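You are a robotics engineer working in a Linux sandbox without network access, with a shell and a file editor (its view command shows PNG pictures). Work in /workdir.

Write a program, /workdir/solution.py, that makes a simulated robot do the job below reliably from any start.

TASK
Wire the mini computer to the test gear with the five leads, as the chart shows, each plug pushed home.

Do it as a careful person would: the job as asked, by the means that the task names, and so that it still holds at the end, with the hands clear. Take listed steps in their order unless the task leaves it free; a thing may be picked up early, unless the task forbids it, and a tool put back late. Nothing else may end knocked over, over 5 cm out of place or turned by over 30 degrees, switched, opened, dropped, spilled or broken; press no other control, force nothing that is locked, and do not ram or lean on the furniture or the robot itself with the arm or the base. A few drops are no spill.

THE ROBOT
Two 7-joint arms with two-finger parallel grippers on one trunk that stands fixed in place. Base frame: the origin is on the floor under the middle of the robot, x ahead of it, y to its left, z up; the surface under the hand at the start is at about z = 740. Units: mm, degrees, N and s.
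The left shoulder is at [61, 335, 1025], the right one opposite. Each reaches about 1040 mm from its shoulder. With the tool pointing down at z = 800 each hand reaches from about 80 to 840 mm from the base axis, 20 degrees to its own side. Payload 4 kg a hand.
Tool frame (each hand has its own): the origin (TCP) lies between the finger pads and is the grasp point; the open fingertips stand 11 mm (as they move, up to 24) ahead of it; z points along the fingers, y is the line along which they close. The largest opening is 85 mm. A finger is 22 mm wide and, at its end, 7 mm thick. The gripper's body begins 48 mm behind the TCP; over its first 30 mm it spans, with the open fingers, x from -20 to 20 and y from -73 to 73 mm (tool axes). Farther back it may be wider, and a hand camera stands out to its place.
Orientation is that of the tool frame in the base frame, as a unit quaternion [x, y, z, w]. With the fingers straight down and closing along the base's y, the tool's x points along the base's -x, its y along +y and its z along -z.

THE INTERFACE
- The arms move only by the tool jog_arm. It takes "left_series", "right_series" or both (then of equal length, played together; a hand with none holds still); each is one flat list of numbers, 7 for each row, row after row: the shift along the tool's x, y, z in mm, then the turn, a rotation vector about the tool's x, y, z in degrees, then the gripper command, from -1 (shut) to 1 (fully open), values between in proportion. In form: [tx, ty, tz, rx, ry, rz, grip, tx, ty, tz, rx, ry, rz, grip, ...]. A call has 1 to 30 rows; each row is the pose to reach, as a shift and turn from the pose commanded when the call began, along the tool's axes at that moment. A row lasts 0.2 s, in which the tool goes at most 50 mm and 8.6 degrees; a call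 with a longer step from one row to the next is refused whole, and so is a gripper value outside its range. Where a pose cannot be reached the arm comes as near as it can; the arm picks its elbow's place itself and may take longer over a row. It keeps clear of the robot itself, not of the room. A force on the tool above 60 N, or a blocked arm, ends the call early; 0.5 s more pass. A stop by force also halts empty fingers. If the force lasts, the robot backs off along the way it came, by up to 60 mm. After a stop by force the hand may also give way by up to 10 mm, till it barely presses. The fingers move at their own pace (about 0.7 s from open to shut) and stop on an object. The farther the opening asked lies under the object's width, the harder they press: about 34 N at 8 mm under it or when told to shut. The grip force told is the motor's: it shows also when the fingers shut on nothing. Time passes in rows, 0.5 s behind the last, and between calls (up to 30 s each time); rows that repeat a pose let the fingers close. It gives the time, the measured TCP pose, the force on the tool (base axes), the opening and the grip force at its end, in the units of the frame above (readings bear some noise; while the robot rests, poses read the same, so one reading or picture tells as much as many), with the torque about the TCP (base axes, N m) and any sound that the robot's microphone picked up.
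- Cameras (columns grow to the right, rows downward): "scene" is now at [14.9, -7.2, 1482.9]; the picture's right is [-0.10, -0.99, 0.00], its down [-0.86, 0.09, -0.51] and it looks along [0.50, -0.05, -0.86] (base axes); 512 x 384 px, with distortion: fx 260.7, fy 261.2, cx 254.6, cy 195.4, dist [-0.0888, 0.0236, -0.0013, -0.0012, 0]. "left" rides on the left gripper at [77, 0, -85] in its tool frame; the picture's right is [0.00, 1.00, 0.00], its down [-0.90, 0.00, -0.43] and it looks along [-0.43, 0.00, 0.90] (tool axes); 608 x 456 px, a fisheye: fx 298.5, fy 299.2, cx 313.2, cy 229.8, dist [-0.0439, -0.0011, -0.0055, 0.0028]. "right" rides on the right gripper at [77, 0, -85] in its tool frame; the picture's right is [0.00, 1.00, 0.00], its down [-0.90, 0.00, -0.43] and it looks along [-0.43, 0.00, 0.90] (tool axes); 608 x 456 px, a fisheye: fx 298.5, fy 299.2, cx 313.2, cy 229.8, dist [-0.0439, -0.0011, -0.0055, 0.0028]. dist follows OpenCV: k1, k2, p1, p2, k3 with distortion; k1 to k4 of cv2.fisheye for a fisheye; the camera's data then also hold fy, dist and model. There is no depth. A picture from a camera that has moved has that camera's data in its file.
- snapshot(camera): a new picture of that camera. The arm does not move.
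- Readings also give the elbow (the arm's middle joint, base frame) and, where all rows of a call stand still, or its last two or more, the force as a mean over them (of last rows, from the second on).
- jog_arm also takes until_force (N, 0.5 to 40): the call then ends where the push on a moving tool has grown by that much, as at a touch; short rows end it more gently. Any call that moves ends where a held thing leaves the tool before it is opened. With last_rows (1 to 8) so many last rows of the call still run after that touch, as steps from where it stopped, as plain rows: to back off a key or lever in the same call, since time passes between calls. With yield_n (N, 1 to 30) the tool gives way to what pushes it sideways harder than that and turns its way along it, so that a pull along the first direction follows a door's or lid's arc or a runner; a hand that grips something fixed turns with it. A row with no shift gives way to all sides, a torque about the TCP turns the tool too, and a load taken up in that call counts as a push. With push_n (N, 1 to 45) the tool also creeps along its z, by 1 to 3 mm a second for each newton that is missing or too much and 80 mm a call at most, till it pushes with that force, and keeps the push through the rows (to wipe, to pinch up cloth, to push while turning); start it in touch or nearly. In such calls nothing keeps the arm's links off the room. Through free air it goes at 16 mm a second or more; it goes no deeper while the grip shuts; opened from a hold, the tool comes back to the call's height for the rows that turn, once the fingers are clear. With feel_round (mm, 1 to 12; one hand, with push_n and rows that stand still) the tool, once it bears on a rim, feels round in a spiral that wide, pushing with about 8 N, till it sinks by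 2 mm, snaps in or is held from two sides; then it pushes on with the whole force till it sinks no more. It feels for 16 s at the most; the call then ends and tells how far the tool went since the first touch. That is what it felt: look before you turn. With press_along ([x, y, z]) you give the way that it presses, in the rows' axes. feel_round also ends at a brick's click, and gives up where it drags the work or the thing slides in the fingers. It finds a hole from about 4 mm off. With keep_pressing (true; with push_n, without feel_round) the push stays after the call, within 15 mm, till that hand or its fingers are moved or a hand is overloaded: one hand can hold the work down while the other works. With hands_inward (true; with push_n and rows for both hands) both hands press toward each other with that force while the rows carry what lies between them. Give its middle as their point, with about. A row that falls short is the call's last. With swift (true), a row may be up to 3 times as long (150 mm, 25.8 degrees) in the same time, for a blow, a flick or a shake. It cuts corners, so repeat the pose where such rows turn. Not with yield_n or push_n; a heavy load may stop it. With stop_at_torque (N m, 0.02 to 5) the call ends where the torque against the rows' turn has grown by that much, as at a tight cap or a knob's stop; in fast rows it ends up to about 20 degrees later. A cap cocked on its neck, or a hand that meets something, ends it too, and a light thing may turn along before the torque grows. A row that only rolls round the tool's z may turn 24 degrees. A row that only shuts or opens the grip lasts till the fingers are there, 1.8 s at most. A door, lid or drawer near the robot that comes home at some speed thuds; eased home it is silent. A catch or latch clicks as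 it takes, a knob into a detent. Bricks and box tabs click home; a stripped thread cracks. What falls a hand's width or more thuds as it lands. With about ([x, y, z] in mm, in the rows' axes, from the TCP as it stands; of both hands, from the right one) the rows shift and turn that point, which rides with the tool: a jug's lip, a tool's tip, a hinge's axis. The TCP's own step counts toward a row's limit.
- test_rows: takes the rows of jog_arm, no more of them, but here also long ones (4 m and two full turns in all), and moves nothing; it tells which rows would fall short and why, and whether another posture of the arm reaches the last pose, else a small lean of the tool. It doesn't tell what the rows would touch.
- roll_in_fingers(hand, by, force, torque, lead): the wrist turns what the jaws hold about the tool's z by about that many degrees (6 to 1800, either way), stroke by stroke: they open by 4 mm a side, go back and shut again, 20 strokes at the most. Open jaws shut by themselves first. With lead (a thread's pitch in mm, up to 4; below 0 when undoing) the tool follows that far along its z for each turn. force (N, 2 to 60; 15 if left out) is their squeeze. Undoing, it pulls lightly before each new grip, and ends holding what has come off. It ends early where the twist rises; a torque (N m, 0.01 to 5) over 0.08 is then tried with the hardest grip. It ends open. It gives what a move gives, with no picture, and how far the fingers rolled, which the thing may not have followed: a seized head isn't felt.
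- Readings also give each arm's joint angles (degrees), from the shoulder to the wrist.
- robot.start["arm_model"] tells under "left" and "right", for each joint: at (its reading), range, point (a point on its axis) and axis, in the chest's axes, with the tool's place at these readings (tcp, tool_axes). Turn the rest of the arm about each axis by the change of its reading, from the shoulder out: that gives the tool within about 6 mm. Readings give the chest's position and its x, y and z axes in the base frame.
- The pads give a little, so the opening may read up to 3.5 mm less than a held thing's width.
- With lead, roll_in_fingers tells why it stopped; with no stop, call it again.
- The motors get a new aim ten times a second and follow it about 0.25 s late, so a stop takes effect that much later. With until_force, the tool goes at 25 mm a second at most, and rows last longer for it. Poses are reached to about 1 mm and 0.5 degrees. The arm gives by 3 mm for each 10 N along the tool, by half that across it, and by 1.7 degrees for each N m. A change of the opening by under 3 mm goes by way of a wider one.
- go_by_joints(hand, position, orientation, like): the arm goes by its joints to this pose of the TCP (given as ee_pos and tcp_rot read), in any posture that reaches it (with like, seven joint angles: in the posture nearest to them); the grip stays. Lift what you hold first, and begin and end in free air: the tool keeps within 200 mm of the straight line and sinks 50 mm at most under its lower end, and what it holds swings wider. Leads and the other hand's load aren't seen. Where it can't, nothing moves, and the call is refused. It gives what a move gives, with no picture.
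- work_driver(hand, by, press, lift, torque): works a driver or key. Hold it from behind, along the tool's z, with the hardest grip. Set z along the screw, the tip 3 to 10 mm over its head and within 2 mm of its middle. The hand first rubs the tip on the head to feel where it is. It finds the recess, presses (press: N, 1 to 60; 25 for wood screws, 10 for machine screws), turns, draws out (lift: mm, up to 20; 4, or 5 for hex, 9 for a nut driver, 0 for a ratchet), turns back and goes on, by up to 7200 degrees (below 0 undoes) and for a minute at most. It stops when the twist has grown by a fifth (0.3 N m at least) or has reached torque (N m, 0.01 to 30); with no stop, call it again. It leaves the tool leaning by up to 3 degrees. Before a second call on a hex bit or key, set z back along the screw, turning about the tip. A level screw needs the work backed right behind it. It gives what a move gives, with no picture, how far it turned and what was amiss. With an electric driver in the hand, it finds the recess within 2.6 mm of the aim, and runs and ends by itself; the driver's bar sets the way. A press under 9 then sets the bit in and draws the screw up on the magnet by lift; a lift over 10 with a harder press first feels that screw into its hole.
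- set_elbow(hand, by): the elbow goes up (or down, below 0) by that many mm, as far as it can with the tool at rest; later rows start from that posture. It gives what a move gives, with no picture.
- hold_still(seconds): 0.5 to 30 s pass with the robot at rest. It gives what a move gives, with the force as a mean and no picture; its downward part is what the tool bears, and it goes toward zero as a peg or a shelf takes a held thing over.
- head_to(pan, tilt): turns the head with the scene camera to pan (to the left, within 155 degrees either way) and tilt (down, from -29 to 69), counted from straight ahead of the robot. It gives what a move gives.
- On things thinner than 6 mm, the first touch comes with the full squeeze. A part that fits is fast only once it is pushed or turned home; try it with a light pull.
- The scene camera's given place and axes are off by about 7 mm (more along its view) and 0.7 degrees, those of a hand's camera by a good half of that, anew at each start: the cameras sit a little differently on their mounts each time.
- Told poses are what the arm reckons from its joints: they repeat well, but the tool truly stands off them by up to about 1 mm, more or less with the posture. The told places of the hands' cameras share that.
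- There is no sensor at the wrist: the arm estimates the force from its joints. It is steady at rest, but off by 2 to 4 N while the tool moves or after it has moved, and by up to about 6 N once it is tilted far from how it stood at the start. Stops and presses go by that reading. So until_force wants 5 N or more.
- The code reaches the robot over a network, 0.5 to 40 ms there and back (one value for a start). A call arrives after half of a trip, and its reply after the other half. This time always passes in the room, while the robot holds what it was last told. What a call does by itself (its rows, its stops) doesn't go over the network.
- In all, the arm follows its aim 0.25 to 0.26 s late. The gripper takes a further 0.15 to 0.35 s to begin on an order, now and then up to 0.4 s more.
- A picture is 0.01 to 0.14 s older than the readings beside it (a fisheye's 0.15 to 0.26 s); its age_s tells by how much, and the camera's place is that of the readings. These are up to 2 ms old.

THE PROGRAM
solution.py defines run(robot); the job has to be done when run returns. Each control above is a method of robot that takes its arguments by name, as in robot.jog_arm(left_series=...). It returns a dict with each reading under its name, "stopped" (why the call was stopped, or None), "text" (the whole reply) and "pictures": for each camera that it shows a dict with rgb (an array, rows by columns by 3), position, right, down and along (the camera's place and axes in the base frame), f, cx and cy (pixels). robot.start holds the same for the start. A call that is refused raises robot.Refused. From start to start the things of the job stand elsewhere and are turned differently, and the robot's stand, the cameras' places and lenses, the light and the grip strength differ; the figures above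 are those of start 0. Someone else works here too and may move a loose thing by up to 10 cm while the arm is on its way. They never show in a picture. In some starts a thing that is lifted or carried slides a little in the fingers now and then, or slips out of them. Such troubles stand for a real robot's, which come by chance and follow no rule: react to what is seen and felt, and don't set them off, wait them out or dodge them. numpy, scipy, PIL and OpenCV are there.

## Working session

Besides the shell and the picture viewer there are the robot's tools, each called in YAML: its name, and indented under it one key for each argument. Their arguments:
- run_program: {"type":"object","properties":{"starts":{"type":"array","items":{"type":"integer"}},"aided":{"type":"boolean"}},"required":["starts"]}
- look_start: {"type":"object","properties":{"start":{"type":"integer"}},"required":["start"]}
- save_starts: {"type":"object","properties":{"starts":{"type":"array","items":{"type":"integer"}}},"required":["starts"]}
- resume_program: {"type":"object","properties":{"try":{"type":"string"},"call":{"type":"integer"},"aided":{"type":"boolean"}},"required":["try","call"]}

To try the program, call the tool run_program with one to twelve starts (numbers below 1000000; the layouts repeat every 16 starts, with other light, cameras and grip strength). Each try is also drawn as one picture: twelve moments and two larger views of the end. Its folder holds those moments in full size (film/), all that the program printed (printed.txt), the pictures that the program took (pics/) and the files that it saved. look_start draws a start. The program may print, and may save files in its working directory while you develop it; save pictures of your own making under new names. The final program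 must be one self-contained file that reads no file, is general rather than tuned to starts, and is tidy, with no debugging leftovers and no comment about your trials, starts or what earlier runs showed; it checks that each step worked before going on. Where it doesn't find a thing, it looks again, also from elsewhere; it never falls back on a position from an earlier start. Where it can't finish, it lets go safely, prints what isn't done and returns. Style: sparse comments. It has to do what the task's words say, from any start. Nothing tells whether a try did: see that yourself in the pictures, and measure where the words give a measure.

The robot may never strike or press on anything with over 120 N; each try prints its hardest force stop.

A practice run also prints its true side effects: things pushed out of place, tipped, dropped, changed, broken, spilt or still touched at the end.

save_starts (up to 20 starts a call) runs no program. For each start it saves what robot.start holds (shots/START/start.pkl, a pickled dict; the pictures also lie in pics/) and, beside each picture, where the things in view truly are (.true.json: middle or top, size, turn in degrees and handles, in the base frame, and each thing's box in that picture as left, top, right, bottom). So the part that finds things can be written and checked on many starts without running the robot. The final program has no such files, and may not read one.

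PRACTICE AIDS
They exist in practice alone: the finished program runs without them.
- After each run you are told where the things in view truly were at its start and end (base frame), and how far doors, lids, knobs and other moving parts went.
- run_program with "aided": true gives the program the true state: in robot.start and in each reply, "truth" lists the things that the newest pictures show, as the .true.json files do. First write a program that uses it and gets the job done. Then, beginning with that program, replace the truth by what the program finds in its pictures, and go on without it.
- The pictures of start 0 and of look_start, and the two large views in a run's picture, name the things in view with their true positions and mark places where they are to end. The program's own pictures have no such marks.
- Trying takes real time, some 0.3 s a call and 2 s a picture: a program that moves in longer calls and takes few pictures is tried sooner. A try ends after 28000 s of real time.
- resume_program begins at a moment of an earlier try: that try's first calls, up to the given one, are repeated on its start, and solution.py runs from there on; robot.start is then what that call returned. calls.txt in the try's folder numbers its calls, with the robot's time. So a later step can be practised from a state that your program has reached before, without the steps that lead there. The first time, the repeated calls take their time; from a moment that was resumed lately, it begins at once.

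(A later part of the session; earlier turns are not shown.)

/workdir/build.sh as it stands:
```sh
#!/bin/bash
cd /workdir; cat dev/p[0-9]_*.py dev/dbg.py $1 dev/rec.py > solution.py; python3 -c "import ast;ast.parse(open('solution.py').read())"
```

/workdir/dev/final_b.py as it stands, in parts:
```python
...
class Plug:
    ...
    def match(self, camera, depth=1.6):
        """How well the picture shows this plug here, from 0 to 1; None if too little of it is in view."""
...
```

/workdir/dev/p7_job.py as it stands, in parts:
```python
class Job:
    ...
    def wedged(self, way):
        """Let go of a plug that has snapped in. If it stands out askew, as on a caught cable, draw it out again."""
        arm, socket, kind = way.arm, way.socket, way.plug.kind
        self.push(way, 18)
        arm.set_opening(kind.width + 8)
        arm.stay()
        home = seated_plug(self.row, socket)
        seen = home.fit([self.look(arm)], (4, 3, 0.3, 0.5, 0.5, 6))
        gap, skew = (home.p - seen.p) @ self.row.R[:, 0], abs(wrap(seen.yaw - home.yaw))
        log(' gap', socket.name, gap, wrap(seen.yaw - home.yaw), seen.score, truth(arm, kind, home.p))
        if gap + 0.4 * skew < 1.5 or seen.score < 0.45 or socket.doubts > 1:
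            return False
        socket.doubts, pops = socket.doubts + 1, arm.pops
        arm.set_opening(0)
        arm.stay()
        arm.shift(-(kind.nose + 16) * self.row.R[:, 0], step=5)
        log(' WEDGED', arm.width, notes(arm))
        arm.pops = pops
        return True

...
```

View /workdir/runs/031_start304/film.png

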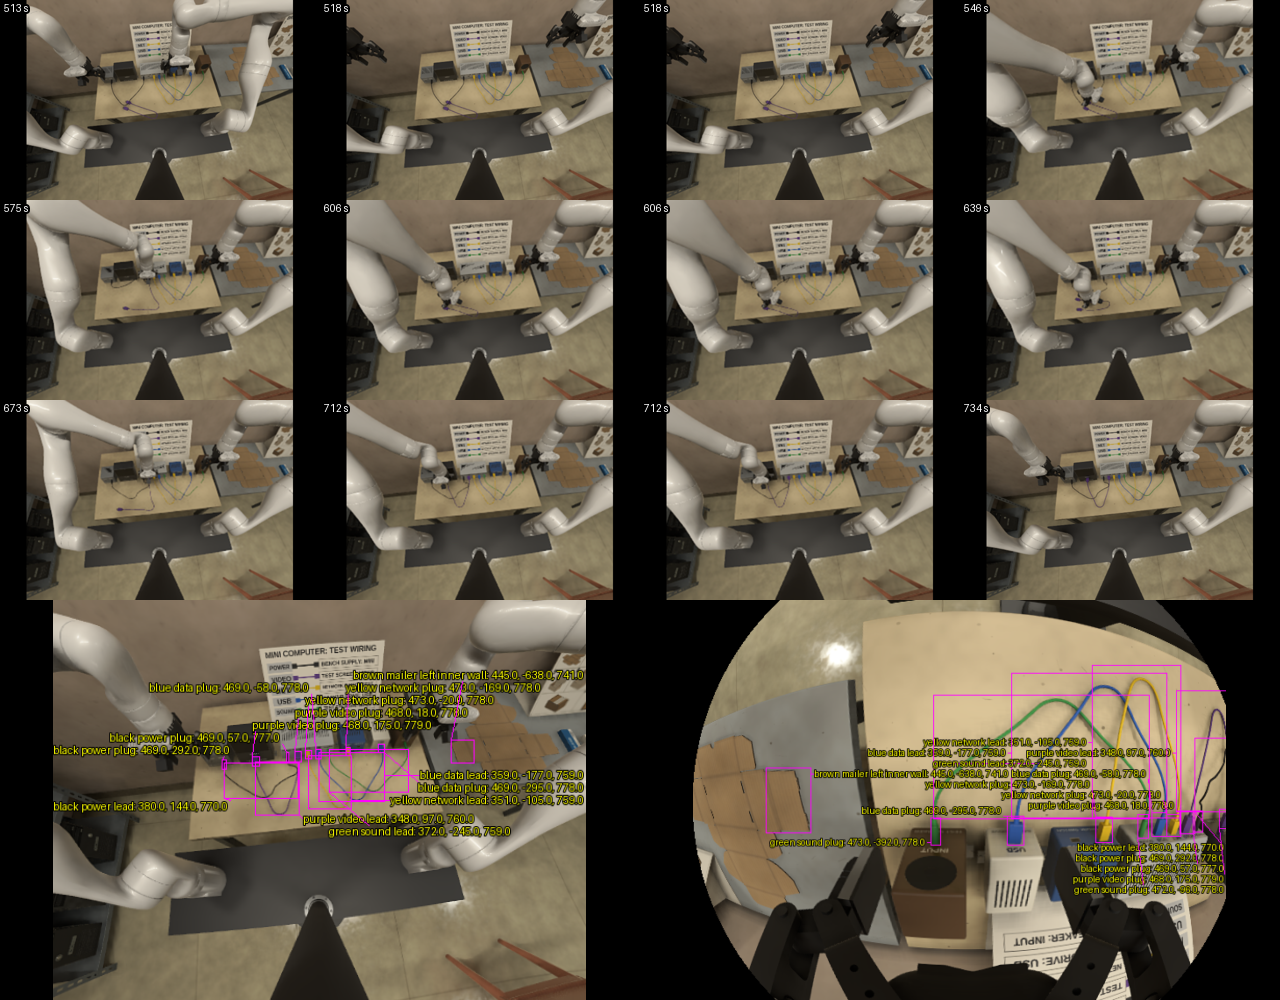

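```bash
cd /workdir/dev && cat tv.py pv.py; sed -n '/^\[68\]/,/^\[96\]/p' ../runs/031_start304/out.txt | cut -c1-220
```

```text
from lib import *
ims=[]
for arg in sys.argv[1:]:
  name,calls=arg.split(':');r=Run(name)
  for call in map(int,calls.split(',')): ims.append(topview(r,call))
mont(ims,2,'/workdir/view/a.png')
from lib import *
ims=[]
for arg in sys.argv[1:]:
  name,calls=arg.split(':');r=Run(name)
  for call in map(int,calls.split(',')):
    i=r.snaps(call,1)[0];im=cv2.imread(r.files[i]);cv2.putText(im,'%s %d'%(name,i),(2,14),0,.5,(0,0,255),1);ims.append(im)
mont(ims,min(3,len(ims)),'/workdir/view/b.png')
[68] sockets [[482.0, 56.0], [482.0, 18.0], [482.0, -20.0], [482.0, -58.0], [482.0, -96.0], [482.0, 293.0], [482.0, 175.0], [482.0, -169.0], [482.0, -295.0], [482.0, -392.0]]
[68] survey t 614.4 video(303 177 66 0.71 [(4.5, 0)]) video(263 196 76 0.64 [(4.5, 0)])
[68]  seated power(0.0 0.2 0.71) net(-1.4 -0.1 0.59) usb(-1.1 -0.2 0.73) sound(-1.8 -0.3 0.82) power(0.2 0.1 0.59) net(-0.9 0.5 0.61) usb(-1.2 0.1 0.73) sound(-1.1 0.7 0.95)
[68]  order ['video'] 0
[68]  ways [(36, 'computer VIDEO', [303.0, 177.0]), (96, 'test screen VIDEO', [303.0, 177.0]), (67, 'computer VIDEO', [263.0, 196.0]), (57, 'test screen VIDEO', [263.0, 196.0])]
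[68] PLUG computer VIDEO left [303. 177. 745.] 66
[75]  slopes [55. 37. 49. 55. 50. 46. 44. 44. 35.]
[75]  close [303.1 176.5 745.4] 66.65 -0.06 0.78 [(4.5, 0), (3.0, 0)] 0 TRUE d[-1.6  0.3 -0.4] 65 tilt90
[80]  shut (10, 0) 0 -15.9 [-2.   0.  22.5]
[91] sockets [[482.0, 56.0], [482.0, 18.0], [482.0, -20.0], [482.0, -58.0], [482.0, -96.0], [482.0, 293.0], [482.0, 175.0], [482.0, -169.0], [482.0, -295.0], [482.0, -392.0]]
[91] survey t 644.3 video(336 253 67 0.76 [(4.5, 0)]) video(259 241 81 0.70 [(4.5, 0)])
[91]  seated power(0.0 1.1 0.70) net(-0.9 -0.6 0.57) usb(-0.6 -0.5 0.73) sound(-1.4 -0.7 0.83) power(0.3 -1.0 0.56) net(-0.6 0.3 0.61) usb(-1.3 0.2 0.72) sound(-1.0 0.6 0.96)
[91]  order ['video'] 0
[91]  ways [(5, 'computer VIDEO', [336.0, 253.0]), (65, 'test screen VIDEO', [336.0, 253.0]), (66, 'computer VIDEO', [259.0, 241.0]), (56, 'test screen VIDEO', [259.0, 241.0])]
[91] PLUG computer VIDEO left [336. 253. 745.] 67
[96]  slopes [58. 39. 51. 59. 55. 47. 43. 28. 20.]
```

```bash
cd /workdir && sed -i 's/if gap + 0.4 \* skew < 1.5 or/if gap + 0.4 * skew < 3.0 or/' dev/p7_job.py && ./build.sh && cat dev/ev.sh
```

```text
#!/bin/bash
# compact event log: ev.sh RUNDIR [from] [to]
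python3 - "$@" <<'PY'
import sys,glob,re
d=glob.glob('/workdir/runs/'+sys.argv[1])[0];a=int(sys.argv[2]) if len(sys.argv)>2 else 0;b=int(sys.argv[3]) if len(sys.argv)>3 else 1e9
full=len(sys.argv)>2
for l in open(d+'/out.txt'):
    m=re.match(r'\[(\d+)\] (.*)',l)
    if not m or not a<=int(m[1])<=b:continue
    t=re.sub(r' +',' ',m[2]).replace('[ ','[').replace(' ]',']').replace("'it sank and bears again, or is held from two sides'",'sank').replace('first touch: ','')
    w=t.split()[0]
    if not full:
        if w in('survey','seated','order','close','held','cable','posture','blue','mount','computer','test','bench','network','backup','sockets','socket','ways','slopes'):continue
        if w=='shut' and abs(float(t.split(')')[1].split()[1]))<1.2:continue
        if w=='carried' and 'True' in t and t.endswith('[]'):continue
        if w=='push' and 'snap' in t:continue
    elif w in('seated',) and len(sys.argv)<5:continue
    print(m[1],t[:230])
PY
```

run_program:
  starts: [400,402,404,406,410,414,401,403,405,408,411,416]

```text
start 400: the program ran to its end; ended at 782 s after 540 calls; force stops 0; side effects: none; picture: runs/032_start400/film.png
truly, at the start (base frame, mm): black power lead middle [391.0, 178.0, 742.0]; black power plug middle [381.0, 303.0, 745.0], turned 1.0 degrees; black power plug middle [425.0, 304.0, 745.0], turned 1.0 degrees; purple video lead middle [223.0, 74.0, 742.0]; purple video plug middle [261.0, 197.0, 745.0], turned -27.0 degrees; purple video plug middle [300.0, 177.0, 745.0], turned -27.0 degrees; yellow network lead middle [376.0, -27.0, 742.0]; yellow network plug middle [425.0, 96.0, 746.0], turned -38.0 degrees; yellow network plug middle [459.0, 69.0, 746.0], turned -38.0 degrees; blue data lead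 middle [265.0, -195.0, 742.0]; blue data plug middle [251.0, -68.0, 744.0], turned -4.0 degrees; blue data plug middle [295.0, -70.0, 744.0], turned -4.0 degrees; green sound lead middle [394.0, -329.0, 742.0]; green sound plug middle [425.0, -202.0, 745.0], turned -23.0 degrees; green sound plug middle [466.0, -220.0, 745.0], turned -23.0 degrees; wiring chart middle [690.0, -105.0, 873.0], turned -90.0 degrees
truly, at the end (base frame, mm): black power lead middle [388.0, 193.0, 763.0]; black power plug middle [469.0, 293.0, 778.0], turned -90.0 degrees; black power plug middle [469.0, 56.0, 778.0], turned -90.0 degrees; purple video lead middle [348.0, 96.0, 760.0]; purple video plug middle [468.0, 175.0, 778.0], turned -90.0 degrees; purple video plug middle [468.0, 18.0, 778.0], turned -90.0 degrees; yellow network lead middle [350.0, -103.0, 759.0]; yellow network plug middle [473.0, -20.0, 778.0], turned -90.0 degrees; yellow network plug middle [473.0, -169.0, 778.0], turned -90.0 degrees; blue data lead middle [359.0, -177.0, 760.0]; blue data plug middle [469.0, -58.0, 778.0], turned -90.0 degrees; blue data plug middle [469.0, -295.0, 778.0], turned -90.0 degrees; green sound lead middle [372.0, -245.0, 759.0]; green sound plug middle [472.0, -96.0, 778.0], turned -89.0 degrees; green sound plug middle [473.0, -392.0, 778.0], turned -90.0 degrees; brown mailer left inner wall middle [445.0, -638.0, 741.0], turned to 0.0 degrees (shut 90.0, open 0.0)
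truly, parts that move: brown mailer left inner wall turns from 90 (shut) to 0 (open) degrees: 0 at the start, 0 to 0 on the way, 0 at the end
All ten plugs are home.

start 402: the program ran to its end; ended at 818 s after 579 calls; force stops 0; side effects: none; picture: runs/032_start402/film.png
truly, at the start (base frame, mm): black power lead middle [414.0, 176.0, 742.0]; black power plug middle [349.0, 287.0, 745.0], turned 21.0 degrees; black power plug middle [390.0, 302.0, 745.0], turned 20.0 degrees; purple video lead middle [237.0, 100.0, 742.0]; purple video plug middle [250.0, 228.0, 745.0], turned -16.0 degrees; purple video plug middle [293.0, 216.0, 745.0], turned -16.0 degrees; yellow network lead middle [443.0, -75.0, 742.0]; yellow network plug middle [400.0, 55.0, 746.0], turned 9.0 degrees; yellow network plug middle [446.0, 48.0, 746.0], turned 14.0 degrees; blue data lead middle [352.0, -193.0, 743.0]; blue data plug middle [261.0, -103.0, 744.0], turned 37.0 degrees; blue data plug middle [296.0, -77.0, 744.0], turned 31.0 degrees; green sound lead middle [428.0, -266.0, 744.0]; green sound plug middle [410.0, -139.0, 745.0], turned -2.0 degrees; green sound plug middle [438.0, -135.0, 746.0], turned 6.0 degrees; wiring chart middle [686.0, -59.0, 873.0], turned -90.0 degrees
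truly, at the end (base frame, mm): black power lead middle [388.0, 220.0, 780.0]; black power plug middle [469.0, 343.0, 778.0], turned 90.0 degrees; black power plug middle [469.0, 106.0, 778.0], turned -90.0 degrees; purple video lead middle [348.0, 147.0, 759.0]; purple video plug middle [468.0, 225.0, 778.0], turned -90.0 degrees; purple video plug middle [468.0, 68.0, 778.0], turned -90.0 degrees; yellow network lead middle [360.0, -15.0, 756.0]; yellow network plug middle [473.0, 30.0, 778.0], turned -90.0 degrees; yellow network plug middle [473.0, -119.0, 778.0], turned -90.0 degrees; blue data lead middle [359.0, -130.0, 759.0]; blue data plug middle [469.0, -8.0, 778.0], turned -90.0 degrees; blue data plug middle [469.0, -245.0, 779.0], turned -90.0 degrees; green sound lead middle [372.0, -195.0, 761.0]; green sound plug middle [472.0, -46.0, 778.0], turned -90.0 degrees; green sound plug middle [473.0, -342.0, 778.0], turned -90.0 degrees; brown mailer left inner wall middle [445.0, -588.0, 741.0], turned to 0.0 degrees (shut 90.0, open 0.0)
truly, parts that move: brown mailer left inner wall turns from 90 (shut) to 0 (open) degrees: 0 at the start, 0 to 0 on the way, 0 at the end; brown mailer left front ear turns from 90 (shut) to 0 (open) degrees: -0 at the start, -0 to -0 on the way, -0 at the end
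All ten plugs are home.

start 404: the program ran to its end; ended at 1323 s after 860 calls; force stops 0; side effects: none; picture: runs/032_start404/film.png
truly, at the start (base frame, mm): black power lead middle [443.0, 109.0, 744.0]; black power plug middle [423.0, 220.0, 745.0], turned 24.0 degrees; black power plug middle [463.0, 238.0, 745.0], turned 24.0 degrees; purple video lead middle [330.0, -13.0, 742.0]; purple video plug middle [249.0, 86.0, 745.0], turned 29.0 degrees; purple video plug middle [288.0, 108.0, 745.0], turned 29.0 degrees; yellow network lead middle [459.0, -123.0, 751.0]; yellow network plug middle [403.0, -20.0, 746.0], turned 36.0 degrees; yellow network plug middle [439.0, 7.0, 746.0], turned 38.0 degrees; blue data lead middle [366.0, -284.0, 742.0]; blue data plug middle [278.0, -191.0, 744.0], turned 34.0 degrees; blue data plug middle [314.0, -167.0, 744.0], turned 34.0 degrees; green sound lead middle [452.0, -221.0, 746.0]; green sound plug middle [431.0, -110.0, 745.0], turned 27.0 degrees; green sound plug middle [449.0, -88.0, 747.0], turned 25.0 degrees; wiring chart middle [690.0, -105.0, 873.0], turned -90.0 degrees
truly, at the end (base frame, mm): black power lead middle [381.0, 202.0, 760.0]; black power plug middle [469.0, 293.0, 778.0], turned -90.0 degrees; black power plug middle [469.0, 56.0, 778.0], turned -90.0 degrees; purple video lead middle [348.0, 96.0, 759.0]; purple video plug middle [468.0, 175.0, 778.0], turned -90.0 degrees; purple video plug middle [468.0, 18.0, 778.0], turned -90.0 degrees; yellow network lead middle [385.0, -131.0, 771.0]; yellow network plug middle [473.0, -20.0, 778.0], turned -90.0 degrees; yellow network plug middle [473.0, -169.0, 778.0], turned -90.0 degrees; blue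 data lead middle [411.0, -201.0, 762.0]; blue data plug middle [469.0, -58.0, 778.0], turned -90.0 degrees; blue data plug middle [469.0, -295.0, 778.0], turned -90.0 degrees; green sound lead middle [380.0, -219.0, 763.0]; green sound plug middle [472.0, -96.0, 778.0], turned -90.0 degrees; green sound plug middle [473.0, -392.0, 778.0], turned -90.0 degrees; brown mailer left inner wall middle [445.0, -638.0, 741.0], turned to 0.0 degrees (shut 90.0, open 0.0)
truly, parts that move: brown mailer left inner wall turns from 90 (shut) to 0 (open) degrees: 0 at the start, 0 to 0 on the way, 0 at the end
All ten plugs are home.

start 406: the program ran to its end; ended at 897 s after 603 calls; force stops 0; side effects: none; picture: runs/032_start406/film.png
truly, at the start (base frame, mm): black power lead middle [466.0, 203.0, 742.0]; black power plug middle [456.0, 331.0, 745.0], turned -5.0 degrees; black power plug middle [500.0, 327.0, 745.0], turned -5.0 degrees; purple video lead middle [353.0, 198.0, 742.0]; purple video plug middle [325.0, 323.0, 745.0], turned 2.0 degrees; purple video plug middle [369.0, 325.0, 745.0], turned 2.0 degrees; yellow network lead middle [464.0, -58.0, 759.0]; yellow network plug middle [445.0, 35.0, 746.0], turned 29.0 degrees; yellow network plug middle [483.0, 56.0, 746.0], turned 29.0 degrees; blue data lead middle [379.0, -197.0, 743.0]; blue data plug middle [375.0, -69.0, 744.0], turned -8.0 degrees; blue data plug middle [419.0, -76.0, 745.0], turned -7.0 degrees; green sound lead middle [496.0, -349.0, 742.0]; green sound plug middle [478.0, -220.0, 745.0], turned -2.0 degrees; green sound plug middle [522.0, -221.0, 745.0], turned -2.0 degrees; wiring chart middle [739.0, 52.0, 873.0], turned -91.0 degrees
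truly, at the end (base frame, mm): black power lead middle [424.0, 199.0, 758.0]; black power plug middle [519.0, 343.0, 778.0], turned -91.0 degrees; black power plug middle [519.0, 106.0, 778.0], turned -90.0 degrees; purple video lead middle [397.0, 150.0, 762.0]; purple video plug middle [518.0, 225.0, 778.0], turned -90.0 degrees; purple video plug middle [518.0, 68.0, 778.0], turned -90.0 degrees; yellow network lead middle [451.0, -56.0, 769.0]; yellow network plug middle [523.0, 30.0, 778.0], turned -90.0 degrees; yellow network plug middle [523.0, -119.0, 778.0], turned -90.0 degrees; blue data lead middle [409.0, -124.0, 760.0]; blue data plug middle [519.0, -8.0, 778.0], turned -90.0 degrees; blue data plug middle [519.0, -245.0, 777.0], turned -90.0 degrees; green sound lead middle [428.0, -205.0, 760.0]; green sound plug middle [522.0, -46.0, 778.0], turned -90.0 degrees; green sound plug middle [522.0, -342.0, 778.0], turned -90.0 degrees; brown mailer left inner wall middle [495.0, -588.0, 741.0], turned to 0.0 degrees (shut 90.0, open 0.0)
truly, parts that move: brown mailer left inner wall turns from 90 (shut) to 0 (open) degrees: 0 at the start, 0 to 0 on the way, 0 at the end
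All ten plugs are home.

start 410: the program ran to its end; ended at 1279 s after 806 calls; force stops 0; side effects: none; picture: runs/032_start410/film.png
truly, at the start (base frame, mm): black power lead middle [375.0, 255.0, 742.0]; black power plug middle [432.0, 370.0, 745.0], turned -36.0 degrees; black power plug middle [467.0, 345.0, 745.0], turned -36.0 degrees; purple video lead middle [331.0, 31.0, 742.0]; purple video plug middle [255.0, 133.0, 745.0], turned 27.0 degrees; purple video plug middle [294.0, 153.0, 745.0], turned 27.0 degrees; yellow network lead middle [441.0, -27.0, 750.0]; yellow network plug middle [430.0, 86.0, 746.0], turned 11.0 degrees; yellow network plug middle [473.0, 95.0, 746.0], turned 11.0 degrees; blue data lead middle [263.0, -252.0, 742.0]; blue data plug middle [296.0, -128.0, 744.0], turned -25.0 degrees; blue data plug middle [336.0, -146.0, 744.0], turned -25.0 degrees; green sound lead middle [449.0, -229.0, 742.0]; green sound plug middle [424.0, -100.0, 745.0], turned 1.0 degrees; green sound plug middle [468.0, -99.0, 745.0], turned 2.0 degrees; wiring chart middle [690.0, -55.0, 873.0], turned -90.0 degrees
truly, at the end (base frame, mm): black power lead middle [364.0, 239.0, 755.0]; black power plug middle [469.0, 343.0, 777.0], turned -90.0 degrees; black power plug middle [469.0, 106.0, 778.0], turned -90.0 degrees; purple video lead middle [404.0, 103.0, 773.0]; purple video plug middle [468.0, 225.0, 778.0], turned -90.0 degrees; purple video plug middle [468.0, 68.0, 779.0], turned -90.0 degrees; yellow network lead middle [356.0, -26.0, 761.0]; yellow network plug middle [473.0, 30.0, 778.0], turned -90.0 degrees; yellow network plug middle [473.0, -119.0, 778.0], turned -90.0 degrees; blue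 data lead middle [359.0, -121.0, 762.0]; blue data plug middle [469.0, -8.0, 777.0], turned -90.0 degrees; blue data plug middle [469.0, -245.0, 778.0], turned -90.0 degrees; green sound lead middle [376.0, -177.0, 768.0]; green sound plug middle [472.0, -46.0, 778.0], turned -90.0 degrees; green sound plug middle [473.0, -342.0, 778.0], turned -90.0 degrees; brown mailer left inner wall middle [445.0, -588.0, 741.0], turned to 0.0 degrees (shut 90.0, open 0.0)
truly, parts that move: brown mailer left inner wall turns from 90 (shut) to 0 (open) degrees: 0 at the start, 0 to 0 on the way, 0 at the end; brown mailer left front ear turns from 90 (shut) to 0 (open) degrees: -0 at the start, -0 to -0 on the way, -0 at the end
All ten plugs are home.

start 414: the program ran to its end; ended at 655 s after 462 calls; force stops 0; side effects: none; picture: runs/032_start414/film.png
truly, at the start (base frame, mm): black power lead middle [452.0, 283.0, 742.0]; black power plug middle [439.0, 411.0, 745.0], turned -25.0 degrees; black power plug middle [479.0, 392.0, 745.0], turned -25.0 degrees; purple video lead middle [385.0, 177.0, 742.0]; purple video plug middle [359.0, 302.0, 745.0], turned 2.0 degrees; purple video plug middle [403.0, 304.0, 745.0], turned 2.0 degrees; yellow network lead middle [535.0, 55.0, 742.0]; yellow network plug middle [482.0, 174.0, 746.0], turned 14.0 degrees; yellow network plug middle [524.0, 185.0, 746.0], turned 14.0 degrees; blue data lead middle [370.0, -144.0, 742.0]; blue data plug middle [368.0, -16.0, 744.0], turned -9.0 degrees; blue data plug middle [411.0, -23.0, 744.0], turned -9.0 degrees; green sound lead middle [515.0, -183.0, 742.0]; green sound plug middle [509.0, -52.0, 745.0], turned -7.0 degrees; green sound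 plug middle [553.0, -57.0, 745.0], turned -7.0 degrees; wiring chart middle [787.0, 17.0, 873.0], turned -92.0 degrees
truly, at the end (base frame, mm): black power lead middle [460.0, 311.0, 760.0]; black power plug middle [569.0, 443.0, 778.0], turned -90.0 degrees; black power plug middle [569.0, 206.0, 778.0], turned -90.0 degrees; purple video lead middle [450.0, 233.0, 758.0]; purple video plug middle [568.0, 325.0, 778.0], turned -90.0 degrees; purple video plug middle [568.0, 168.0, 778.0], turned -90.0 degrees; yellow network lead middle [530.0, 20.0, 758.0]; yellow network plug middle [573.0, 130.0, 778.0], turned -90.0 degrees; yellow network plug middle [573.0, -19.0, 778.0], turned -90.0 degrees; blue data lead middle [459.0, -27.0, 761.0]; blue data plug middle [569.0, 92.0, 779.0], turned -90.0 degrees; blue data plug middle [569.0, -145.0, 778.0], turned -90.0 degrees; green sound lead middle [471.0, -94.0, 759.0]; green sound plug middle [572.0, 54.0, 778.0], turned -90.0 degrees; green sound plug middle [572.0, -242.0, 778.0], turned -90.0 degrees; brown mailer left inner wall middle [545.0, -488.0, 741.0], turned to 0.0 degrees (shut 90.0, open 0.0)
truly, parts that move: brown mailer left front ear turns from 90 (shut) to 0 (open) degrees: -0 at the start, -0 to -0 on the way, -0 at the end; brown mailer left inner wall turns from 90 (shut) to 0 (open) degrees: 0 at the start, 0 to 0 on the way, 0 at the end
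All ten plugs are home.

start 401: the program ran to its end; ended at 3168 s after 1835 calls; force stops 0; side effects: none; picture: runs/032_start401/film.png
truly, at the start (base frame, mm): black power lead middle [371.0, 395.0, 744.0]; black power plug middle [348.0, 524.0, 745.0], turned -17.0 degrees; black power plug middle [390.0, 511.0, 745.0], turned -17.0 degrees; purple video lead middle [302.0, 177.0, 742.0]; purple video plug middle [318.0, 305.0, 745.0], turned -17.0 degrees; purple video plug middle [360.0, 292.0, 745.0], turned -17.0 degrees; yellow network lead middle [433.0, 104.0, 742.0]; yellow network plug middle [473.0, 228.0, 746.0], turned -28.0 degrees; yellow network plug middle [512.0, 207.0, 746.0], turned -28.0 degrees; blue data lead middle [283.0, -54.0, 742.0]; blue data plug middle [305.0, 72.0, 744.0], turned -20.0 degrees; blue data plug middle [347.0, 57.0, 744.0], turned -20.0 degrees; green sound lead middle [445.0, -250.0, 742.0]; green sound plug middle [447.0, -119.0, 745.0], turned -11.0 degrees; green sound plug middle [490.0, -127.0, 745.0], turned -11.0 degrees; wiring chart middle [740.0, 45.0, 873.0], turned -90.0 degrees
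truly, at the end (base frame, mm): black power lead middle [472.0, 316.0, 764.0]; black power plug middle [519.0, 443.0, 778.0], turned -90.0 degrees; black power plug middle [519.0, 206.0, 778.0], turned -90.0 degrees; purple video lead middle [424.0, 275.0, 757.0]; purple video plug middle [518.0, 325.0, 777.0], turned -90.0 degrees; purple video plug middle [518.0, 169.0, 778.0], turned -92.0 degrees; yellow network lead middle [387.0, 151.0, 758.0]; yellow network plug middle [462.0, 119.0, 749.0], turned -148.0 degrees; yellow network plug middle [522.0, 131.0, 779.0], turned -93.0 degrees; blue data lead middle [440.0, 24.0, 772.0]; blue data plug middle [519.0, 93.0, 778.0], turned -92.0 degrees; blue data plug middle [516.0, -140.0, 778.0], turned -107.0 degrees; green sound lead middle [413.0, 121.0, 762.0]; green sound plug middle [402.0, 159.0, 745.0], turned 135.0 degrees; green sound plug middle [522.0, 54.0, 778.0], turned -91.0 degrees; brown mailer left inner wall middle [495.0, -488.0, 741.0], turned to 0.0 degrees (shut 90.0, open 0.0)
truly, parts that move: brown mailer left inner wall turns from 90 (shut) to 0 (open) degrees: 0 at the start, 0 to 0 on the way, 0 at the end
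Not done, no plug in: network switch TEST, test speaker INPUT

start 403: the program ran to its end; ended at 714 s after 490 calls; force stops 0; side effects: none; picture: runs/032_start403/film.png
truly, at the start (base frame, mm): black power lead middle [451.0, 282.0, 742.0]; black power plug middle [403.0, 394.0, 745.0], turned 27.0 degrees; black power plug middle [442.0, 414.0, 745.0], turned 27.0 degrees; purple video lead middle [309.0, 133.0, 742.0]; purple video plug middle [250.0, 247.0, 745.0], turned 18.0 degrees; purple video plug middle [291.0, 261.0, 745.0], turned 18.0 degrees; yellow network lead middle [448.0, -82.0, 742.0]; yellow network plug middle [396.0, 30.0, 746.0], turned 29.0 degrees; yellow network plug middle [434.0, 51.0, 746.0], turned 29.0 degrees; blue data lead middle [270.0, -202.0, 742.0]; blue data plug middle [272.0, -74.0, 744.0], turned -11.0 degrees; blue data plug middle [315.0, -82.0, 744.0], turned -11.0 degrees; green sound lead middle [324.0, -271.0, 742.0]; green sound plug middle [370.0, -149.0, 745.0], turned -30.0 degrees; green sound plug middle [408.0, -171.0, 745.0], turned -30.0 degrees; wiring chart middle [692.0, -73.0, 873.0], turned -89.0 degrees
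truly, at the end (base frame, mm): black power lead middle [359.0, 231.0, 760.0]; black power plug middle [469.0, 343.0, 778.0], turned -90.0 degrees; black power plug middle [469.0, 106.0, 778.0], turned -90.0 degrees; purple video lead middle [348.0, 146.0, 758.0]; purple video plug middle [468.0, 225.0, 778.0], turned -90.0 degrees; purple video plug middle [468.0, 68.0, 778.0], turned -90.0 degrees; yellow network lead middle [353.0, -28.0, 755.0]; yellow network plug middle [473.0, 30.0, 778.0], turned -90.0 degrees; yellow network plug middle [473.0, -119.0, 778.0], turned -90.0 degrees; blue data lead middle [359.0, -127.0, 761.0]; blue data plug middle [469.0, -8.0, 778.0], turned -90.0 degrees; blue data plug middle [469.0, -245.0, 779.0], turned -90.0 degrees; green sound lead middle [372.0, -194.0, 759.0]; green sound plug middle [473.0, -46.0, 778.0], turned -90.0 degrees; green sound plug middle [473.0, -342.0, 778.0], turned -90.0 degrees; brown mailer left inner wall middle [445.0, -588.0, 741.0], turned to 0.0 degrees (shut 90.0, open 0.0)
truly, parts that move: brown mailer left inner wall turns from 90 (shut) to 0 (open) degrees: 0 at the start, 0 to 0 on the way, 0 at the end
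All ten plugs are home.

start 405: the program ran to its end; ended at 1123 s after 738 calls; force stops 0; side effects: none; picture: runs/032_start405/film.png
truly, at the start (base frame, mm): black power lead middle [423.0, 168.0, 742.0]; black power plug middle [353.0, 276.0, 745.0], turned 23.0 degrees; black power plug middle [393.0, 293.0, 745.0], turned 23.0 degrees; purple video lead middle [273.0, 144.0, 742.0]; purple video plug middle [238.0, 268.0, 745.0], turned 6.0 degrees; purple video plug middle [282.0, 272.0, 745.0], turned 6.0 degrees; yellow network lead middle [326.0, -110.0, 743.0]; yellow network plug middle [340.0, 18.0, 746.0], turned -17.0 degrees; yellow network plug middle [382.0, 9.0, 746.0], turned -18.0 degrees; blue data lead middle [295.0, -174.0, 743.0]; blue data plug middle [240.0, -56.0, 744.0], turned 15.0 degrees; blue data plug middle [273.0, -52.0, 745.0], turned 22.0 degrees; green sound lead middle [389.0, -265.0, 744.0]; green sound plug middle [425.0, -140.0, 745.0], turned 165.0 degrees; green sound plug middle [463.0, -165.0, 745.0], turned 139.0 degrees; wiring chart middle [690.0, -73.0, 873.0], turned -90.0 degrees
truly, at the end (base frame, mm): black power lead middle [361.0, 209.0, 761.0]; black power plug middle [469.0, 343.0, 778.0], turned -90.0 degrees; black power plug middle [469.0, 106.0, 778.0], turned -90.0 degrees; purple video lead middle [350.0, 138.0, 762.0]; purple video plug middle [468.0, 225.0, 778.0], turned -90.0 degrees; purple video plug middle [468.0, 68.0, 778.0], turned -90.0 degrees; yellow network lead middle [378.0, -100.0, 757.0]; yellow network plug middle [473.0, 30.0, 778.0], turned -90.0 degrees; yellow network plug middle [473.0, -119.0, 778.0], turned -90.0 degrees; blue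 data lead middle [366.0, -133.0, 756.0]; blue data plug middle [469.0, -8.0, 778.0], turned -90.0 degrees; blue data plug middle [469.0, -245.0, 779.0], turned -90.0 degrees; green sound lead middle [407.0, -196.0, 767.0]; green sound plug middle [472.0, -46.0, 778.0], turned 90.0 degrees; green sound plug middle [473.0, -342.0, 778.0], turned 90.0 degrees; brown mailer left inner wall middle [445.0, -588.0, 741.0], turned to 0.0 degrees (shut 90.0, open 0.0)
truly, parts that move: brown mailer left inner wall turns from 90 (shut) to 0 (open) degrees: 0 at the start, 0 to 0 on the way, 0 at the end
All ten plugs are home.

start 408: the program ran to its end; ended at 738 s after 501 calls; force stops 0; side effects: none; picture: runs/032_start408/film.png
truly, at the start (base frame, mm): black power lead middle [475.0, 241.0, 742.0]; black power plug middle [457.0, 368.0, 745.0], turned -2.0 degrees; black power plug middle [501.0, 367.0, 745.0], turned -2.0 degrees; purple video lead middle [325.0, -32.0, 742.0]; purple video plug middle [355.0, 92.0, 745.0], turned -22.0 degrees; purple video plug middle [396.0, 75.0, 745.0], turned -22.0 degrees; yellow network lead middle [424.0, -130.0, 743.0]; yellow network plug middle [454.0, -52.0, 747.0], turned 14.0 degrees; yellow network plug middle [496.0, -41.0, 746.0], turned 14.0 degrees; blue data lead middle [304.0, -240.0, 742.0]; blue data plug middle [328.0, -114.0, 744.0], turned -21.0 degrees; blue data plug middle [370.0, -130.0, 744.0], turned -21.0 degrees; green sound lead middle [477.0, -335.0, 742.0]; green sound plug middle [397.0, -236.0, 745.0], turned 36.0 degrees; green sound plug middle [433.0, -210.0, 745.0], turned 36.0 degrees; wiring chart middle [735.0, -122.0, 873.0], turned -90.0 degrees
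truly, at the end (base frame, mm): black power lead middle [408.0, 174.0, 760.0]; black power plug middle [519.0, 293.0, 778.0], turned -90.0 degrees; black power plug middle [519.0, 56.0, 778.0], turned -90.0 degrees; purple video lead middle [398.0, 98.0, 758.0]; purple video plug middle [518.0, 175.0, 778.0], turned -90.0 degrees; purple video plug middle [518.0, 18.0, 778.0], turned -90.0 degrees; yellow network lead middle [429.0, -58.0, 755.0]; yellow network plug middle [523.0, -20.0, 778.0], turned -90.0 degrees; yellow network plug middle [523.0, -169.0, 778.0], turned -90.0 degrees; blue data lead middle [409.0, -177.0, 760.0]; blue data plug middle [519.0, -58.0, 778.0], turned -90.0 degrees; blue data plug middle [519.0, -295.0, 778.0], turned -90.0 degrees; green sound lead middle [422.0, -242.0, 759.0]; green sound plug middle [523.0, -96.0, 778.0], turned -89.0 degrees; green sound plug middle [523.0, -392.0, 778.0], turned -90.0 degrees; brown mailer left inner wall middle [495.0, -638.0, 741.0], turned to 0.0 degrees (shut 90.0, open 0.0)
truly, parts that move: brown mailer left inner wall turns from 90 (shut) to 0 (open) degrees: 0 at the start, 0 to 0 on the way, 0 at the end
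All ten plugs are home.

start 411: the program ran to its end; ended at 740 s after 526 calls; force stops 0; side effects: none; picture: runs/032_start411/film.png
truly, at the start (base frame, mm): black power lead middle [558.0, 228.0, 742.0]; black power plug middle [524.0, 346.0, 745.0], turned 18.0 degrees; black power plug middle [566.0, 359.0, 745.0], turned 18.0 degrees; purple video lead middle [310.0, 126.0, 741.0]; purple video plug middle [348.0, 248.0, 745.0], turned -27.0 degrees; purple video plug middle [387.0, 228.0, 745.0], turned -27.0 degrees; yellow network lead middle [517.0, -124.0, 742.0]; yellow network plug middle [433.0, -25.0, 746.0], turned 31.0 degrees; yellow network plug middle [470.0, -3.0, 746.0], turned 31.0 degrees; blue data lead middle [339.0, -250.0, 742.0]; blue data plug middle [375.0, -127.0, 744.0], turned -26.0 degrees; blue data plug middle [414.0, -146.0, 744.0], turned -26.0 degrees; green sound lead middle [516.0, -358.0, 742.0]; green sound plug middle [438.0, -256.0, 745.0], turned 32.0 degrees; green sound plug middle [475.0, -232.0, 745.0], turned 32.0 degrees; wiring chart middle [788.0, -129.0, 873.0], turned -90.0 degrees
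truly, at the end (base frame, mm): black power lead middle [464.0, 166.0, 756.0]; black power plug middle [569.0, 293.0, 778.0], turned -90.0 degrees; black power plug middle [569.0, 56.0, 778.0], turned -90.0 degrees; purple video lead middle [448.0, 95.0, 760.0]; purple video plug middle [568.0, 175.0, 778.0], turned -90.0 degrees; purple video plug middle [568.0, 18.0, 778.0], turned -90.0 degrees; yellow network lead middle [463.0, -69.0, 760.0]; yellow network plug middle [573.0, -20.0, 778.0], turned -90.0 degrees; yellow network plug middle [573.0, -169.0, 778.0], turned -90.0 degrees; blue data lead middle [459.0, -177.0, 760.0]; blue data plug middle [569.0, -58.0, 778.0], turned -90.0 degrees; blue data plug middle [569.0, -295.0, 778.0], turned -90.0 degrees; green sound lead middle [474.0, -240.0, 761.0]; green sound plug middle [573.0, -96.0, 778.0], turned -90.0 degrees; green sound plug middle [573.0, -392.0, 778.0], turned -90.0 degrees; brown mailer left inner wall middle [545.0, -638.0, 741.0], turned to 0.0 degrees (shut 90.0, open 0.0)
truly, parts that move: brown mailer left inner wall turns from 90 (shut) to 0 (open) degrees: 0 at the start, 0 to 0 on the way, 0 at the end
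All ten plugs are home.

start 416: the program ran to its end; ended at 815 s after 578 calls; force stops 0; side effects: none; picture: runs/032_start416/film.png
truly, at the start (base frame, mm): black power lead middle [391.0, 178.0, 742.0]; black power plug middle [381.0, 303.0, 745.0], turned 1.0 degrees; black power plug middle [425.0, 304.0, 745.0], turned 1.0 degrees; purple video lead middle [223.0, 74.0, 742.0]; purple video plug middle [261.0, 197.0, 745.0], turned -27.0 degrees; purple video plug middle [300.0, 177.0, 745.0], turned -27.0 degrees; yellow network lead middle [376.0, -27.0, 742.0]; yellow network plug middle [425.0, 96.0, 746.0], turned -38.0 degrees; yellow network plug middle [459.0, 69.0, 746.0], turned -38.0 degrees; blue data lead middle [265.0, -195.0, 742.0]; blue data plug middle [251.0, -68.0, 744.0], turned -4.0 degrees; blue data plug middle [295.0, -70.0, 744.0], turned -4.0 degrees; green sound lead middle [394.0, -329.0, 742.0]; green sound plug middle [425.0, -202.0, 745.0], turned -23.0 degrees; green sound plug middle [466.0, -220.0, 745.0], turned -23.0 degrees; wiring chart middle [690.0, -105.0, 873.0], turned -90.0 degrees
truly, at the end (base frame, mm): black power lead middle [381.0, 181.0, 769.0]; black power plug middle [469.0, 293.0, 778.0], turned -90.0 degrees; black power plug middle [469.0, 56.0, 778.0], turned -90.0 degrees; purple video lead middle [348.0, 96.0, 760.0]; purple video plug middle [468.0, 175.0, 778.0], turned -90.0 degrees; purple video plug middle [468.0, 18.0, 778.0], turned -90.0 degrees; yellow network lead middle [350.0, -104.0, 759.0]; yellow network plug middle [473.0, -20.0, 778.0], turned -90.0 degrees; yellow network plug middle [473.0, -169.0, 778.0], turned -90.0 degrees; blue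 data lead middle [359.0, -177.0, 760.0]; blue data plug middle [469.0, -58.0, 778.0], turned -90.0 degrees; blue data plug middle [469.0, -295.0, 778.0], turned -90.0 degrees; green sound lead middle [372.0, -245.0, 759.0]; green sound plug middle [472.0, -96.0, 778.0], turned -89.0 degrees; green sound plug middle [473.0, -392.0, 778.0], turned -90.0 degrees; brown mailer left inner wall middle [445.0, -638.0, 741.0], turned to 0.0 degrees (shut 90.0, open 0.0)
truly, parts that move: brown mailer left inner wall turns from 90 (shut) to 0 (open) degrees: 0 at the start, 0 to 0 on the way, 0 at the end
All ten plugs are home.
```

```bash
cd /workdir; dev/ev.sh 032_start401 | cut -c1-200 | head -150
```

```text
36 PLUG computer SOUND right [490. -132. 745.] 81
52  push 18 0 [19.7 1. 0.2] [-15.9 -5.3 3.3] []
55  gap computer SOUND -3.41 0.26 0.81 
64 PULL sound right -20.0 40 [430. -2.] [370. 58.] []
72  pinched 2.9 [2.4 0.3 -0.2]
73  drawn False {'until_force': 8} 2.3 [1.7 0.8 -1.1] ['the force on the tool changed by as much as was asked']
85 PULL sound left -20.0 40 [400. 46.] [370. 106.] []
93  pinched 2.9 [2.2 -1.5 -0.4]
94  drawn True {'until_force': 8} 2.9 [-0.1 -2.1 1.5] []
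105 PULL sound left -20.0 40 [362. 125.] [370. 65.] []
113  pinched 2.9 [1.1 -1.3 1.8]
114  drawn True {'until_force': 8} 2.3 [0. 0. 0.8] []
125 PULL sound left -20.0 40 [394. 34.] [370. 94.] []
133  pinched 2.9 [0.4 -0.7 -0.3]
134  drawn True {'until_force': 8} 2.9 [0. -1.5 -0.3] []
145 PULL sound left -20.0 40 [389. 98.] [370. 158.] []
153  pinched 3.2 [-0.3 0. 0.1]
154  drawn True {'until_force': 8} 3.2 [1.3 -0.6 -0.3] []
165 PULL sound left -20.0 40 [396. 158.] [370. 98.] []
174  pinched 2.9 [0.7 -0.8 0.1]
175  drawn True {'until_force': 8} 2.9 [0. 1.8 1.2] []
186 PULL sound left -20.0 40 [378. 113.] [370. 53.] []
192  landed on something True [0.7 -0.2 2.6] [-1.3 2.3 6.5]
201 PULL sound left -20.0 40 [368. 101.] [370. 41.] []
209  pinched 2.3 [0.6 -0.8 -0.2]
210  drawn True {'until_force': 8} 2.3 [0.2 0.9 -0.7] []
221 PULL net right 18.97 45 [435. -7.] [292. -34.] [(([457., 133.]), 50), (([414., 139.]), 50)]
228  pinched 3.2 [2. 0.1 -1.2]
229  drawn True {} 3.2 [0.4 -0.7 0.5] []
240 PULL net left 30.4 31.0 [428. 25.] [401. 52.] [(([445., 107.]), 51)]
248  pinched 3.2 [1.7 -0.3 -0.8]
249  drawn True {} 3.2 [-0.4 -0.9 1.1] []
260 PULL net right 30.1 45 [288. -39.] [407. -248.] [(([426., -47.]), 88), (([403., -12.]), 88)]
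267  pinched 2.3 [2. -0.4 0.3]
268  drawn True {} 2.3 [1.4 0.7 0.6] []
280 PLUG computer VIDEO left [360. 290. 745.] 73
290  back 21.55 21.55
297  push 18 0 [12.4 -0.3 0.8] [-18.2 2.1 4.5] []
300  gap computer VIDEO -2.34 -1.07 0.68 
310 PLUG test screen VIDEO left [317. 303. 746.] 73
326  push 18 0 [11.7 0.4 0.5] [-17.4 0.2 4.7] []
329  gap test screen VIDEO -3.44 1.39 0.88 
339 PLUG bench supply MINI left [347. 524. 745.] 73
356  push 18 0 [12.1 -0.6 -0.3] [-19.9 -1.8 5.8] []
359  gap bench supply MINI -2.38 -0.98 0.14 
369 PLUG computer POWER left [389. 510. 745.] 72
385  push 18 0 [11.7 -0.1 0.2] [-18.3 2.1 5.2] []
388  gap computer POWER -0.93 -0.23 0.25 
398 PLUG computer USB left [307. 71. 744.] 73
415  push 18 0 [11.6 -0.3 0.5] [-17.2 0. 2.8] []
418  gap computer USB -1.74 1.26 0.78 
427 PULL usb left 26.59 40.0 [282. 3.] [301. 5.] [(([320., -96.]), -79)]
438  pinched 3.2 [0.7 0.8 0.3]
439  drawn True {'until_force': 8} 3.2 [0.9 0.8 1.5] []
450 PLUG backup drive USB right [351. 46. 744.] 68
462 PULL usb left 27.3 22.0 [333. 9.] [370. 37.] [(([402., 8.]), -41)]
470  pinched 3.2 [0.8 -0.3 0.7]
471  drawn True {'until_force': 8} 3.2 [1.2 -1.6 0.7] []
482 PLUG backup drive USB right [410. 21. 744.] -26
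496  back 35.0 35.0
503  push 18 0 [10.9 -0. 0.7] [-20. -6.6 4.9] []
506  gap backup drive USB -1.79 -0.18 0.87 
516 PULL net right 34.0 22.0 [465. -87.] [419. -82.] [(([418., -42.]), 92)]
523  pinched 3.2 [0.8 -2.1 1.1]
524  drawn True {'until_force': 8} 3.2 [-0.3 -0.9 -0.6] []
535 PULL usb right SWING 4.87 35 [390. -74.] [465. -23.] []
542  pinched 2.3 [1.3 -0.9 -1.]
543  drawn True {'until_force': 8} 2.3 [-0.1 -1.4 1.] []
554 PULL usb right SWING 18.32 35 [396. -40.] [492. -2.] []
559  landed on something True [1.9 2.9 8.] [0.8 -0.1 13.4]
568 PLUG computer NET left [372. -32. 746.] 88
581 PLUG computer NET left [373. -32. 746.] 89
595 PULL net right 16.64 40.0 [371. -133.] [352. -135.] [(([332., -36.]), 102)]
602  pinched 2.9 [1.3 -0.5 1.7]
603  drawn True {} 2.9 [1.7 -1.3 -0.3] []
614 PLUG computer NET left [419. -42. 746.] 95
631  push 18 0 [12.4 -0.3 -0.4] [-19.2 2.6 6.6] []
634  gap computer NET -1.78 0.76 0.75 
643 PULL net right -20.0 40 [404. -116.] [370. -56.] []
650  pinched 3.2 [1.2 0.5 -0.1]
651  drawn True {'until_force': 8} 3.2 [0.5 -0.5 2.3] []
662 PULL net right -30.0 40 [484. -38.] [404. 22.] []
669  pinched 3.2 [0.9 -1.1 0.4]
670  drawn True {'until_force': 8} 3.2 [0.4 -0.7 -1.5] []
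681 PULL net right -20.0 40 [329. -56.] [370. 4.] []
688  pinched 2.3 [0.3 -1.4 -0.3]
689  drawn True {'until_force': 8} 2.3 [1.7 -1.2 -0.5] []
700 PULL net left -20.0 40 [304. 28.] [370. -32.] []
708  pinched 2.3 [0.6 0.6 0.]
709  drawn True {'until_force': 8} 2.3 [0.4 1.2 2.] []
720 PULL net right -20.0 40 [394. -64.] [370. -4.] []
727  pinched 2.3 [1.4 -1.9 -0.8]
728  drawn True {'until_force': 8} 2.3 [1. -1. 0.2] []
739 PULL net left -20.0 40 [311. 23.] [370. 83.] []
747  pinched 3.2 [3.2 0.2 -0.3]
748  drawn True {'until_force': 8} 3.2 [2.4 -0.5 3.3] []
759 PULL net left -20.0 40 [386. 107.] [370. 167.] []
766  pinched 6.4 [2.4 -0.5 2.4]
767  drawn True {'until_force': 8} 6.4 [3.5 0.1 -0.1] []
778 PULL video left SWING 39.9 35 [316. 239.] [408. 337.] []
785  pinched 3.2 [1.5 1.2 1.1]
786  drawn True {'until_force': 8} 3.2 [0.8 -0.6 1.6] []
797 PULL sound right -30.0 40 [366. -68.] [370. -8.] []
804  pinched 9.9 [1.9 -3. 1.6]
816 PULL net left -20.0 40 [323. 94.] [370. 34.] []
825  pinched 2.3 [1.7 0.9 2.5]
826  drawn True {'until_force': 8} 2.3 [0.9 -0.2 1.9] []
837 PULL net right -30.0 40 [455. -38.] [375. 22.] []
844  pinched 3.2 [1.7 0. -0.3]
845  drawn True {'until_force': 8} 3.2 [1.7 -2.3 -1.] []
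856 PULL sound left -20.0 40 [347. 60.] [370. 0.] []
865  pinched 3.2 [1.2 -1. 1.3]
866  drawn True {'until_force': 8} 3.2 [1.5 0.8 1.7] []
877 PULL sound left -30.0 40 [348. 38.] [370. -22.] []
885  pinched 3.2 [1.2 1. 4.]
886  drawn True {'until_force': 8} 3.2 [3.4 3.4 0.8] []
897 PULL sound right -20.0 40 [402. -112.] [370. -52.] []
904  pinched 3.2 [0.5 -0.5 1.]
905  drawn True {'until_force': 8} 3.2 [1.1 -1.1 -1.2] []
916 PULL sound right -30.0 40 [395. -100.] [370. -40.] []
923  pinched 9.9 [0.6 -2.3 0.6]
934 PULL sound left -30.0 40 [341. 71.] [370. 131.] []
943  pinched 3.2 [1. -0.5 0.6]
944  drawn True {'until_force': 8} 3.2 [0.6 0.5 1.2] []
955 PULL net left -20.0 40 [341. 120.] [370. 60.] []
963  pinched 2.9 [0.5 -0.4 0.5]
964  drawn True {'until_force': 8} 2.9 [0.6 -2. 2.4] []
975 PULL sound left -20.0 40 [386. 6.] [370. 66.] []
984  pinched 2.9 [3. 0.6 1.3]
985  drawn True {'until_force': 8} 2.9 [1.3 -1.7 0.7] []
996 PULL sound left -20.0 40 [383. 28.] [370. 88.] []
1007  pinched 2.9 [1.9 -0.7 1.6]
1008  drawn True {'until_force': 8} 2.9 [2.2 -0.2 1.1] []
1019 PULL sound left -20.0 40 [364. 83.] [370. 23.] []
1027  pinched 2.3 [3.5 -0.6 1.]
1028  drawn True {'until_force': 8} 2.3 [0.2 -0.6 1.6] []
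1039 PULL net left -20.0 40 [350. 74.] [370. 14.] []
1050  pinched 3.2 [0.2 -0.5 1.1]
1051  drawn True {'until_force': 8} 3.2 [0.4 -0.3 2.4] []
1062 PULL sound left -20.0 40 [389. 22.] [370. 82.] []
1071  pinched 2.9 [0.6 -0.4 2.3]
1072  drawn False {'until_force': 8} 2.9 [1.7 -0.1 -0.2] ['the force on the tool changed by as much as was asked']
1083 PULL sound left -20.0 40 [389. 34.] [370. -26.] []
1091  pinched 2.3 [1.7 0.1 0.4]
1092  drawn True {'until_force': 8} 2.3 [1.1 -0.4 4.8] []
1103 PULL sound right -30.0 40 [401. -72.] [370. -12.] []
1110  pinched 9.6 [1.3 -1.1 -0.3]
1122 PULL net right -30.0 40 [473. -46.] [393. 14.] []
1129  pinched 3.2 [0.7 -2. -0.4]
1130  drawn True {'until_force': 8} 3.2 [0.7 -2.1 -0.5] []
```

```bash
cd /workdir && python3 - <<'E'
import glob,re,collections,numpy as np
D=collections.defaultdict(list)
for f in sorted(glob.glob('runs/032_*/out.txt')):
    for l in open(f):
        m=re.match(r'\[(\d+)\]  gap (.*?) (-?[\d.]+) (-?[\d.]+) (-?[\d.]+)',l)
        if m:D[m[2]].append((float(m[3]),float(m[4]),float(m[5]),f[14:17],m[1]))
        if 'WEDGED' in l or 'tip' in l or ' back ' in l:print(f[14:17],l.strip()[:150])
for k,v in D.items():
    a=np.array([x[:3] for x in v]);s=a[:,0]+.4*abs(a[:,1]);i=np.argmax(s)
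    print('%-22s n%d gap %.1f..%.1f med %.1f skew %.1f..%.1f score %.2f..%.2f max %.2f'%(k,len(v),a[:,0].min(),a[:,0].max(),np.median(a[:,0]),a[:,1].min(),a[:,1].max(),a[:,2].min(),a[:,2].max(),s.max()),v[i])
E
```

```text
401 [290]  back 21.55 21.55
401 [496]  back 35.0 35.0
402 [415]  back 45.3 45.3
403 [328]  back 24.0 24.0
403 [357]  back 23.0 23.0
404 [725]  back 25.0 25.0
410 [240]  back 32.0 32.0
416 [416]  back 27.0 27.0
test speaker INPUT     n11 gap -2.8..-0.4 med -1.0 skew -1.2..2.3 score 0.80..0.94 max -0.00 (-0.94, 2.34, 0.85, '400', '78')
computer SOUND         n12 gap -3.4..0.7 med -1.6 skew 0.1..1.5 score 0.81..0.98 max 1.02 (0.69, 0.83, 0.96, '403', '276')
backup drive USB       n12 gap -2.7..1.1 med -1.1 skew -1.1..1.4 score 0.69..0.87 max 1.50 (1.08, -1.06, 0.79, '406', '479')
computer USB           n12 gap -3.3..0.9 med -1.3 skew -1.2..1.5 score 0.68..0.82 max 1.33 (0.86, -1.17, 0.74, '410', '651')
network switch TEST    n11 gap -2.3..0.2 med -0.8 skew 0.5..1.8 score 0.76..0.92 max 0.63 (0.18, 1.13, 0.86, '411', '169')
computer NET           n12 gap -3.7..1.1 med -1.6 skew -1.3..2.0 score 0.58..0.86 max 1.60 (1.08, -1.29, 0.74, '406', '84')
computer POWER         n12 gap -3.0..0.9 med -0.9 skew -0.8..0.4 score 0.20..0.36 max 0.93 (0.91, 0.04, 0.24, '414', '170')
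bench supply MINI      n13 gap -3.9..-0.3 med -2.8 skew -1.0..3.5 score 0.14..0.32 max -0.27 (-0.35, 0.21, 0.2, '405', '132')
computer VIDEO         n12 gap -4.3..-0.5 med -1.8 skew -1.8..1.5 score 0.59..0.81 max 0.08 (-0.5, 1.46, 0.72, '411', '224')
test screen VIDEO      n12 gap -4.7..-2.0 med -3.1 skew -1.2..1.4 score 0.78..0.95 max -1.78 (-2.04, -0.64, 0.86, '405', '210')
```

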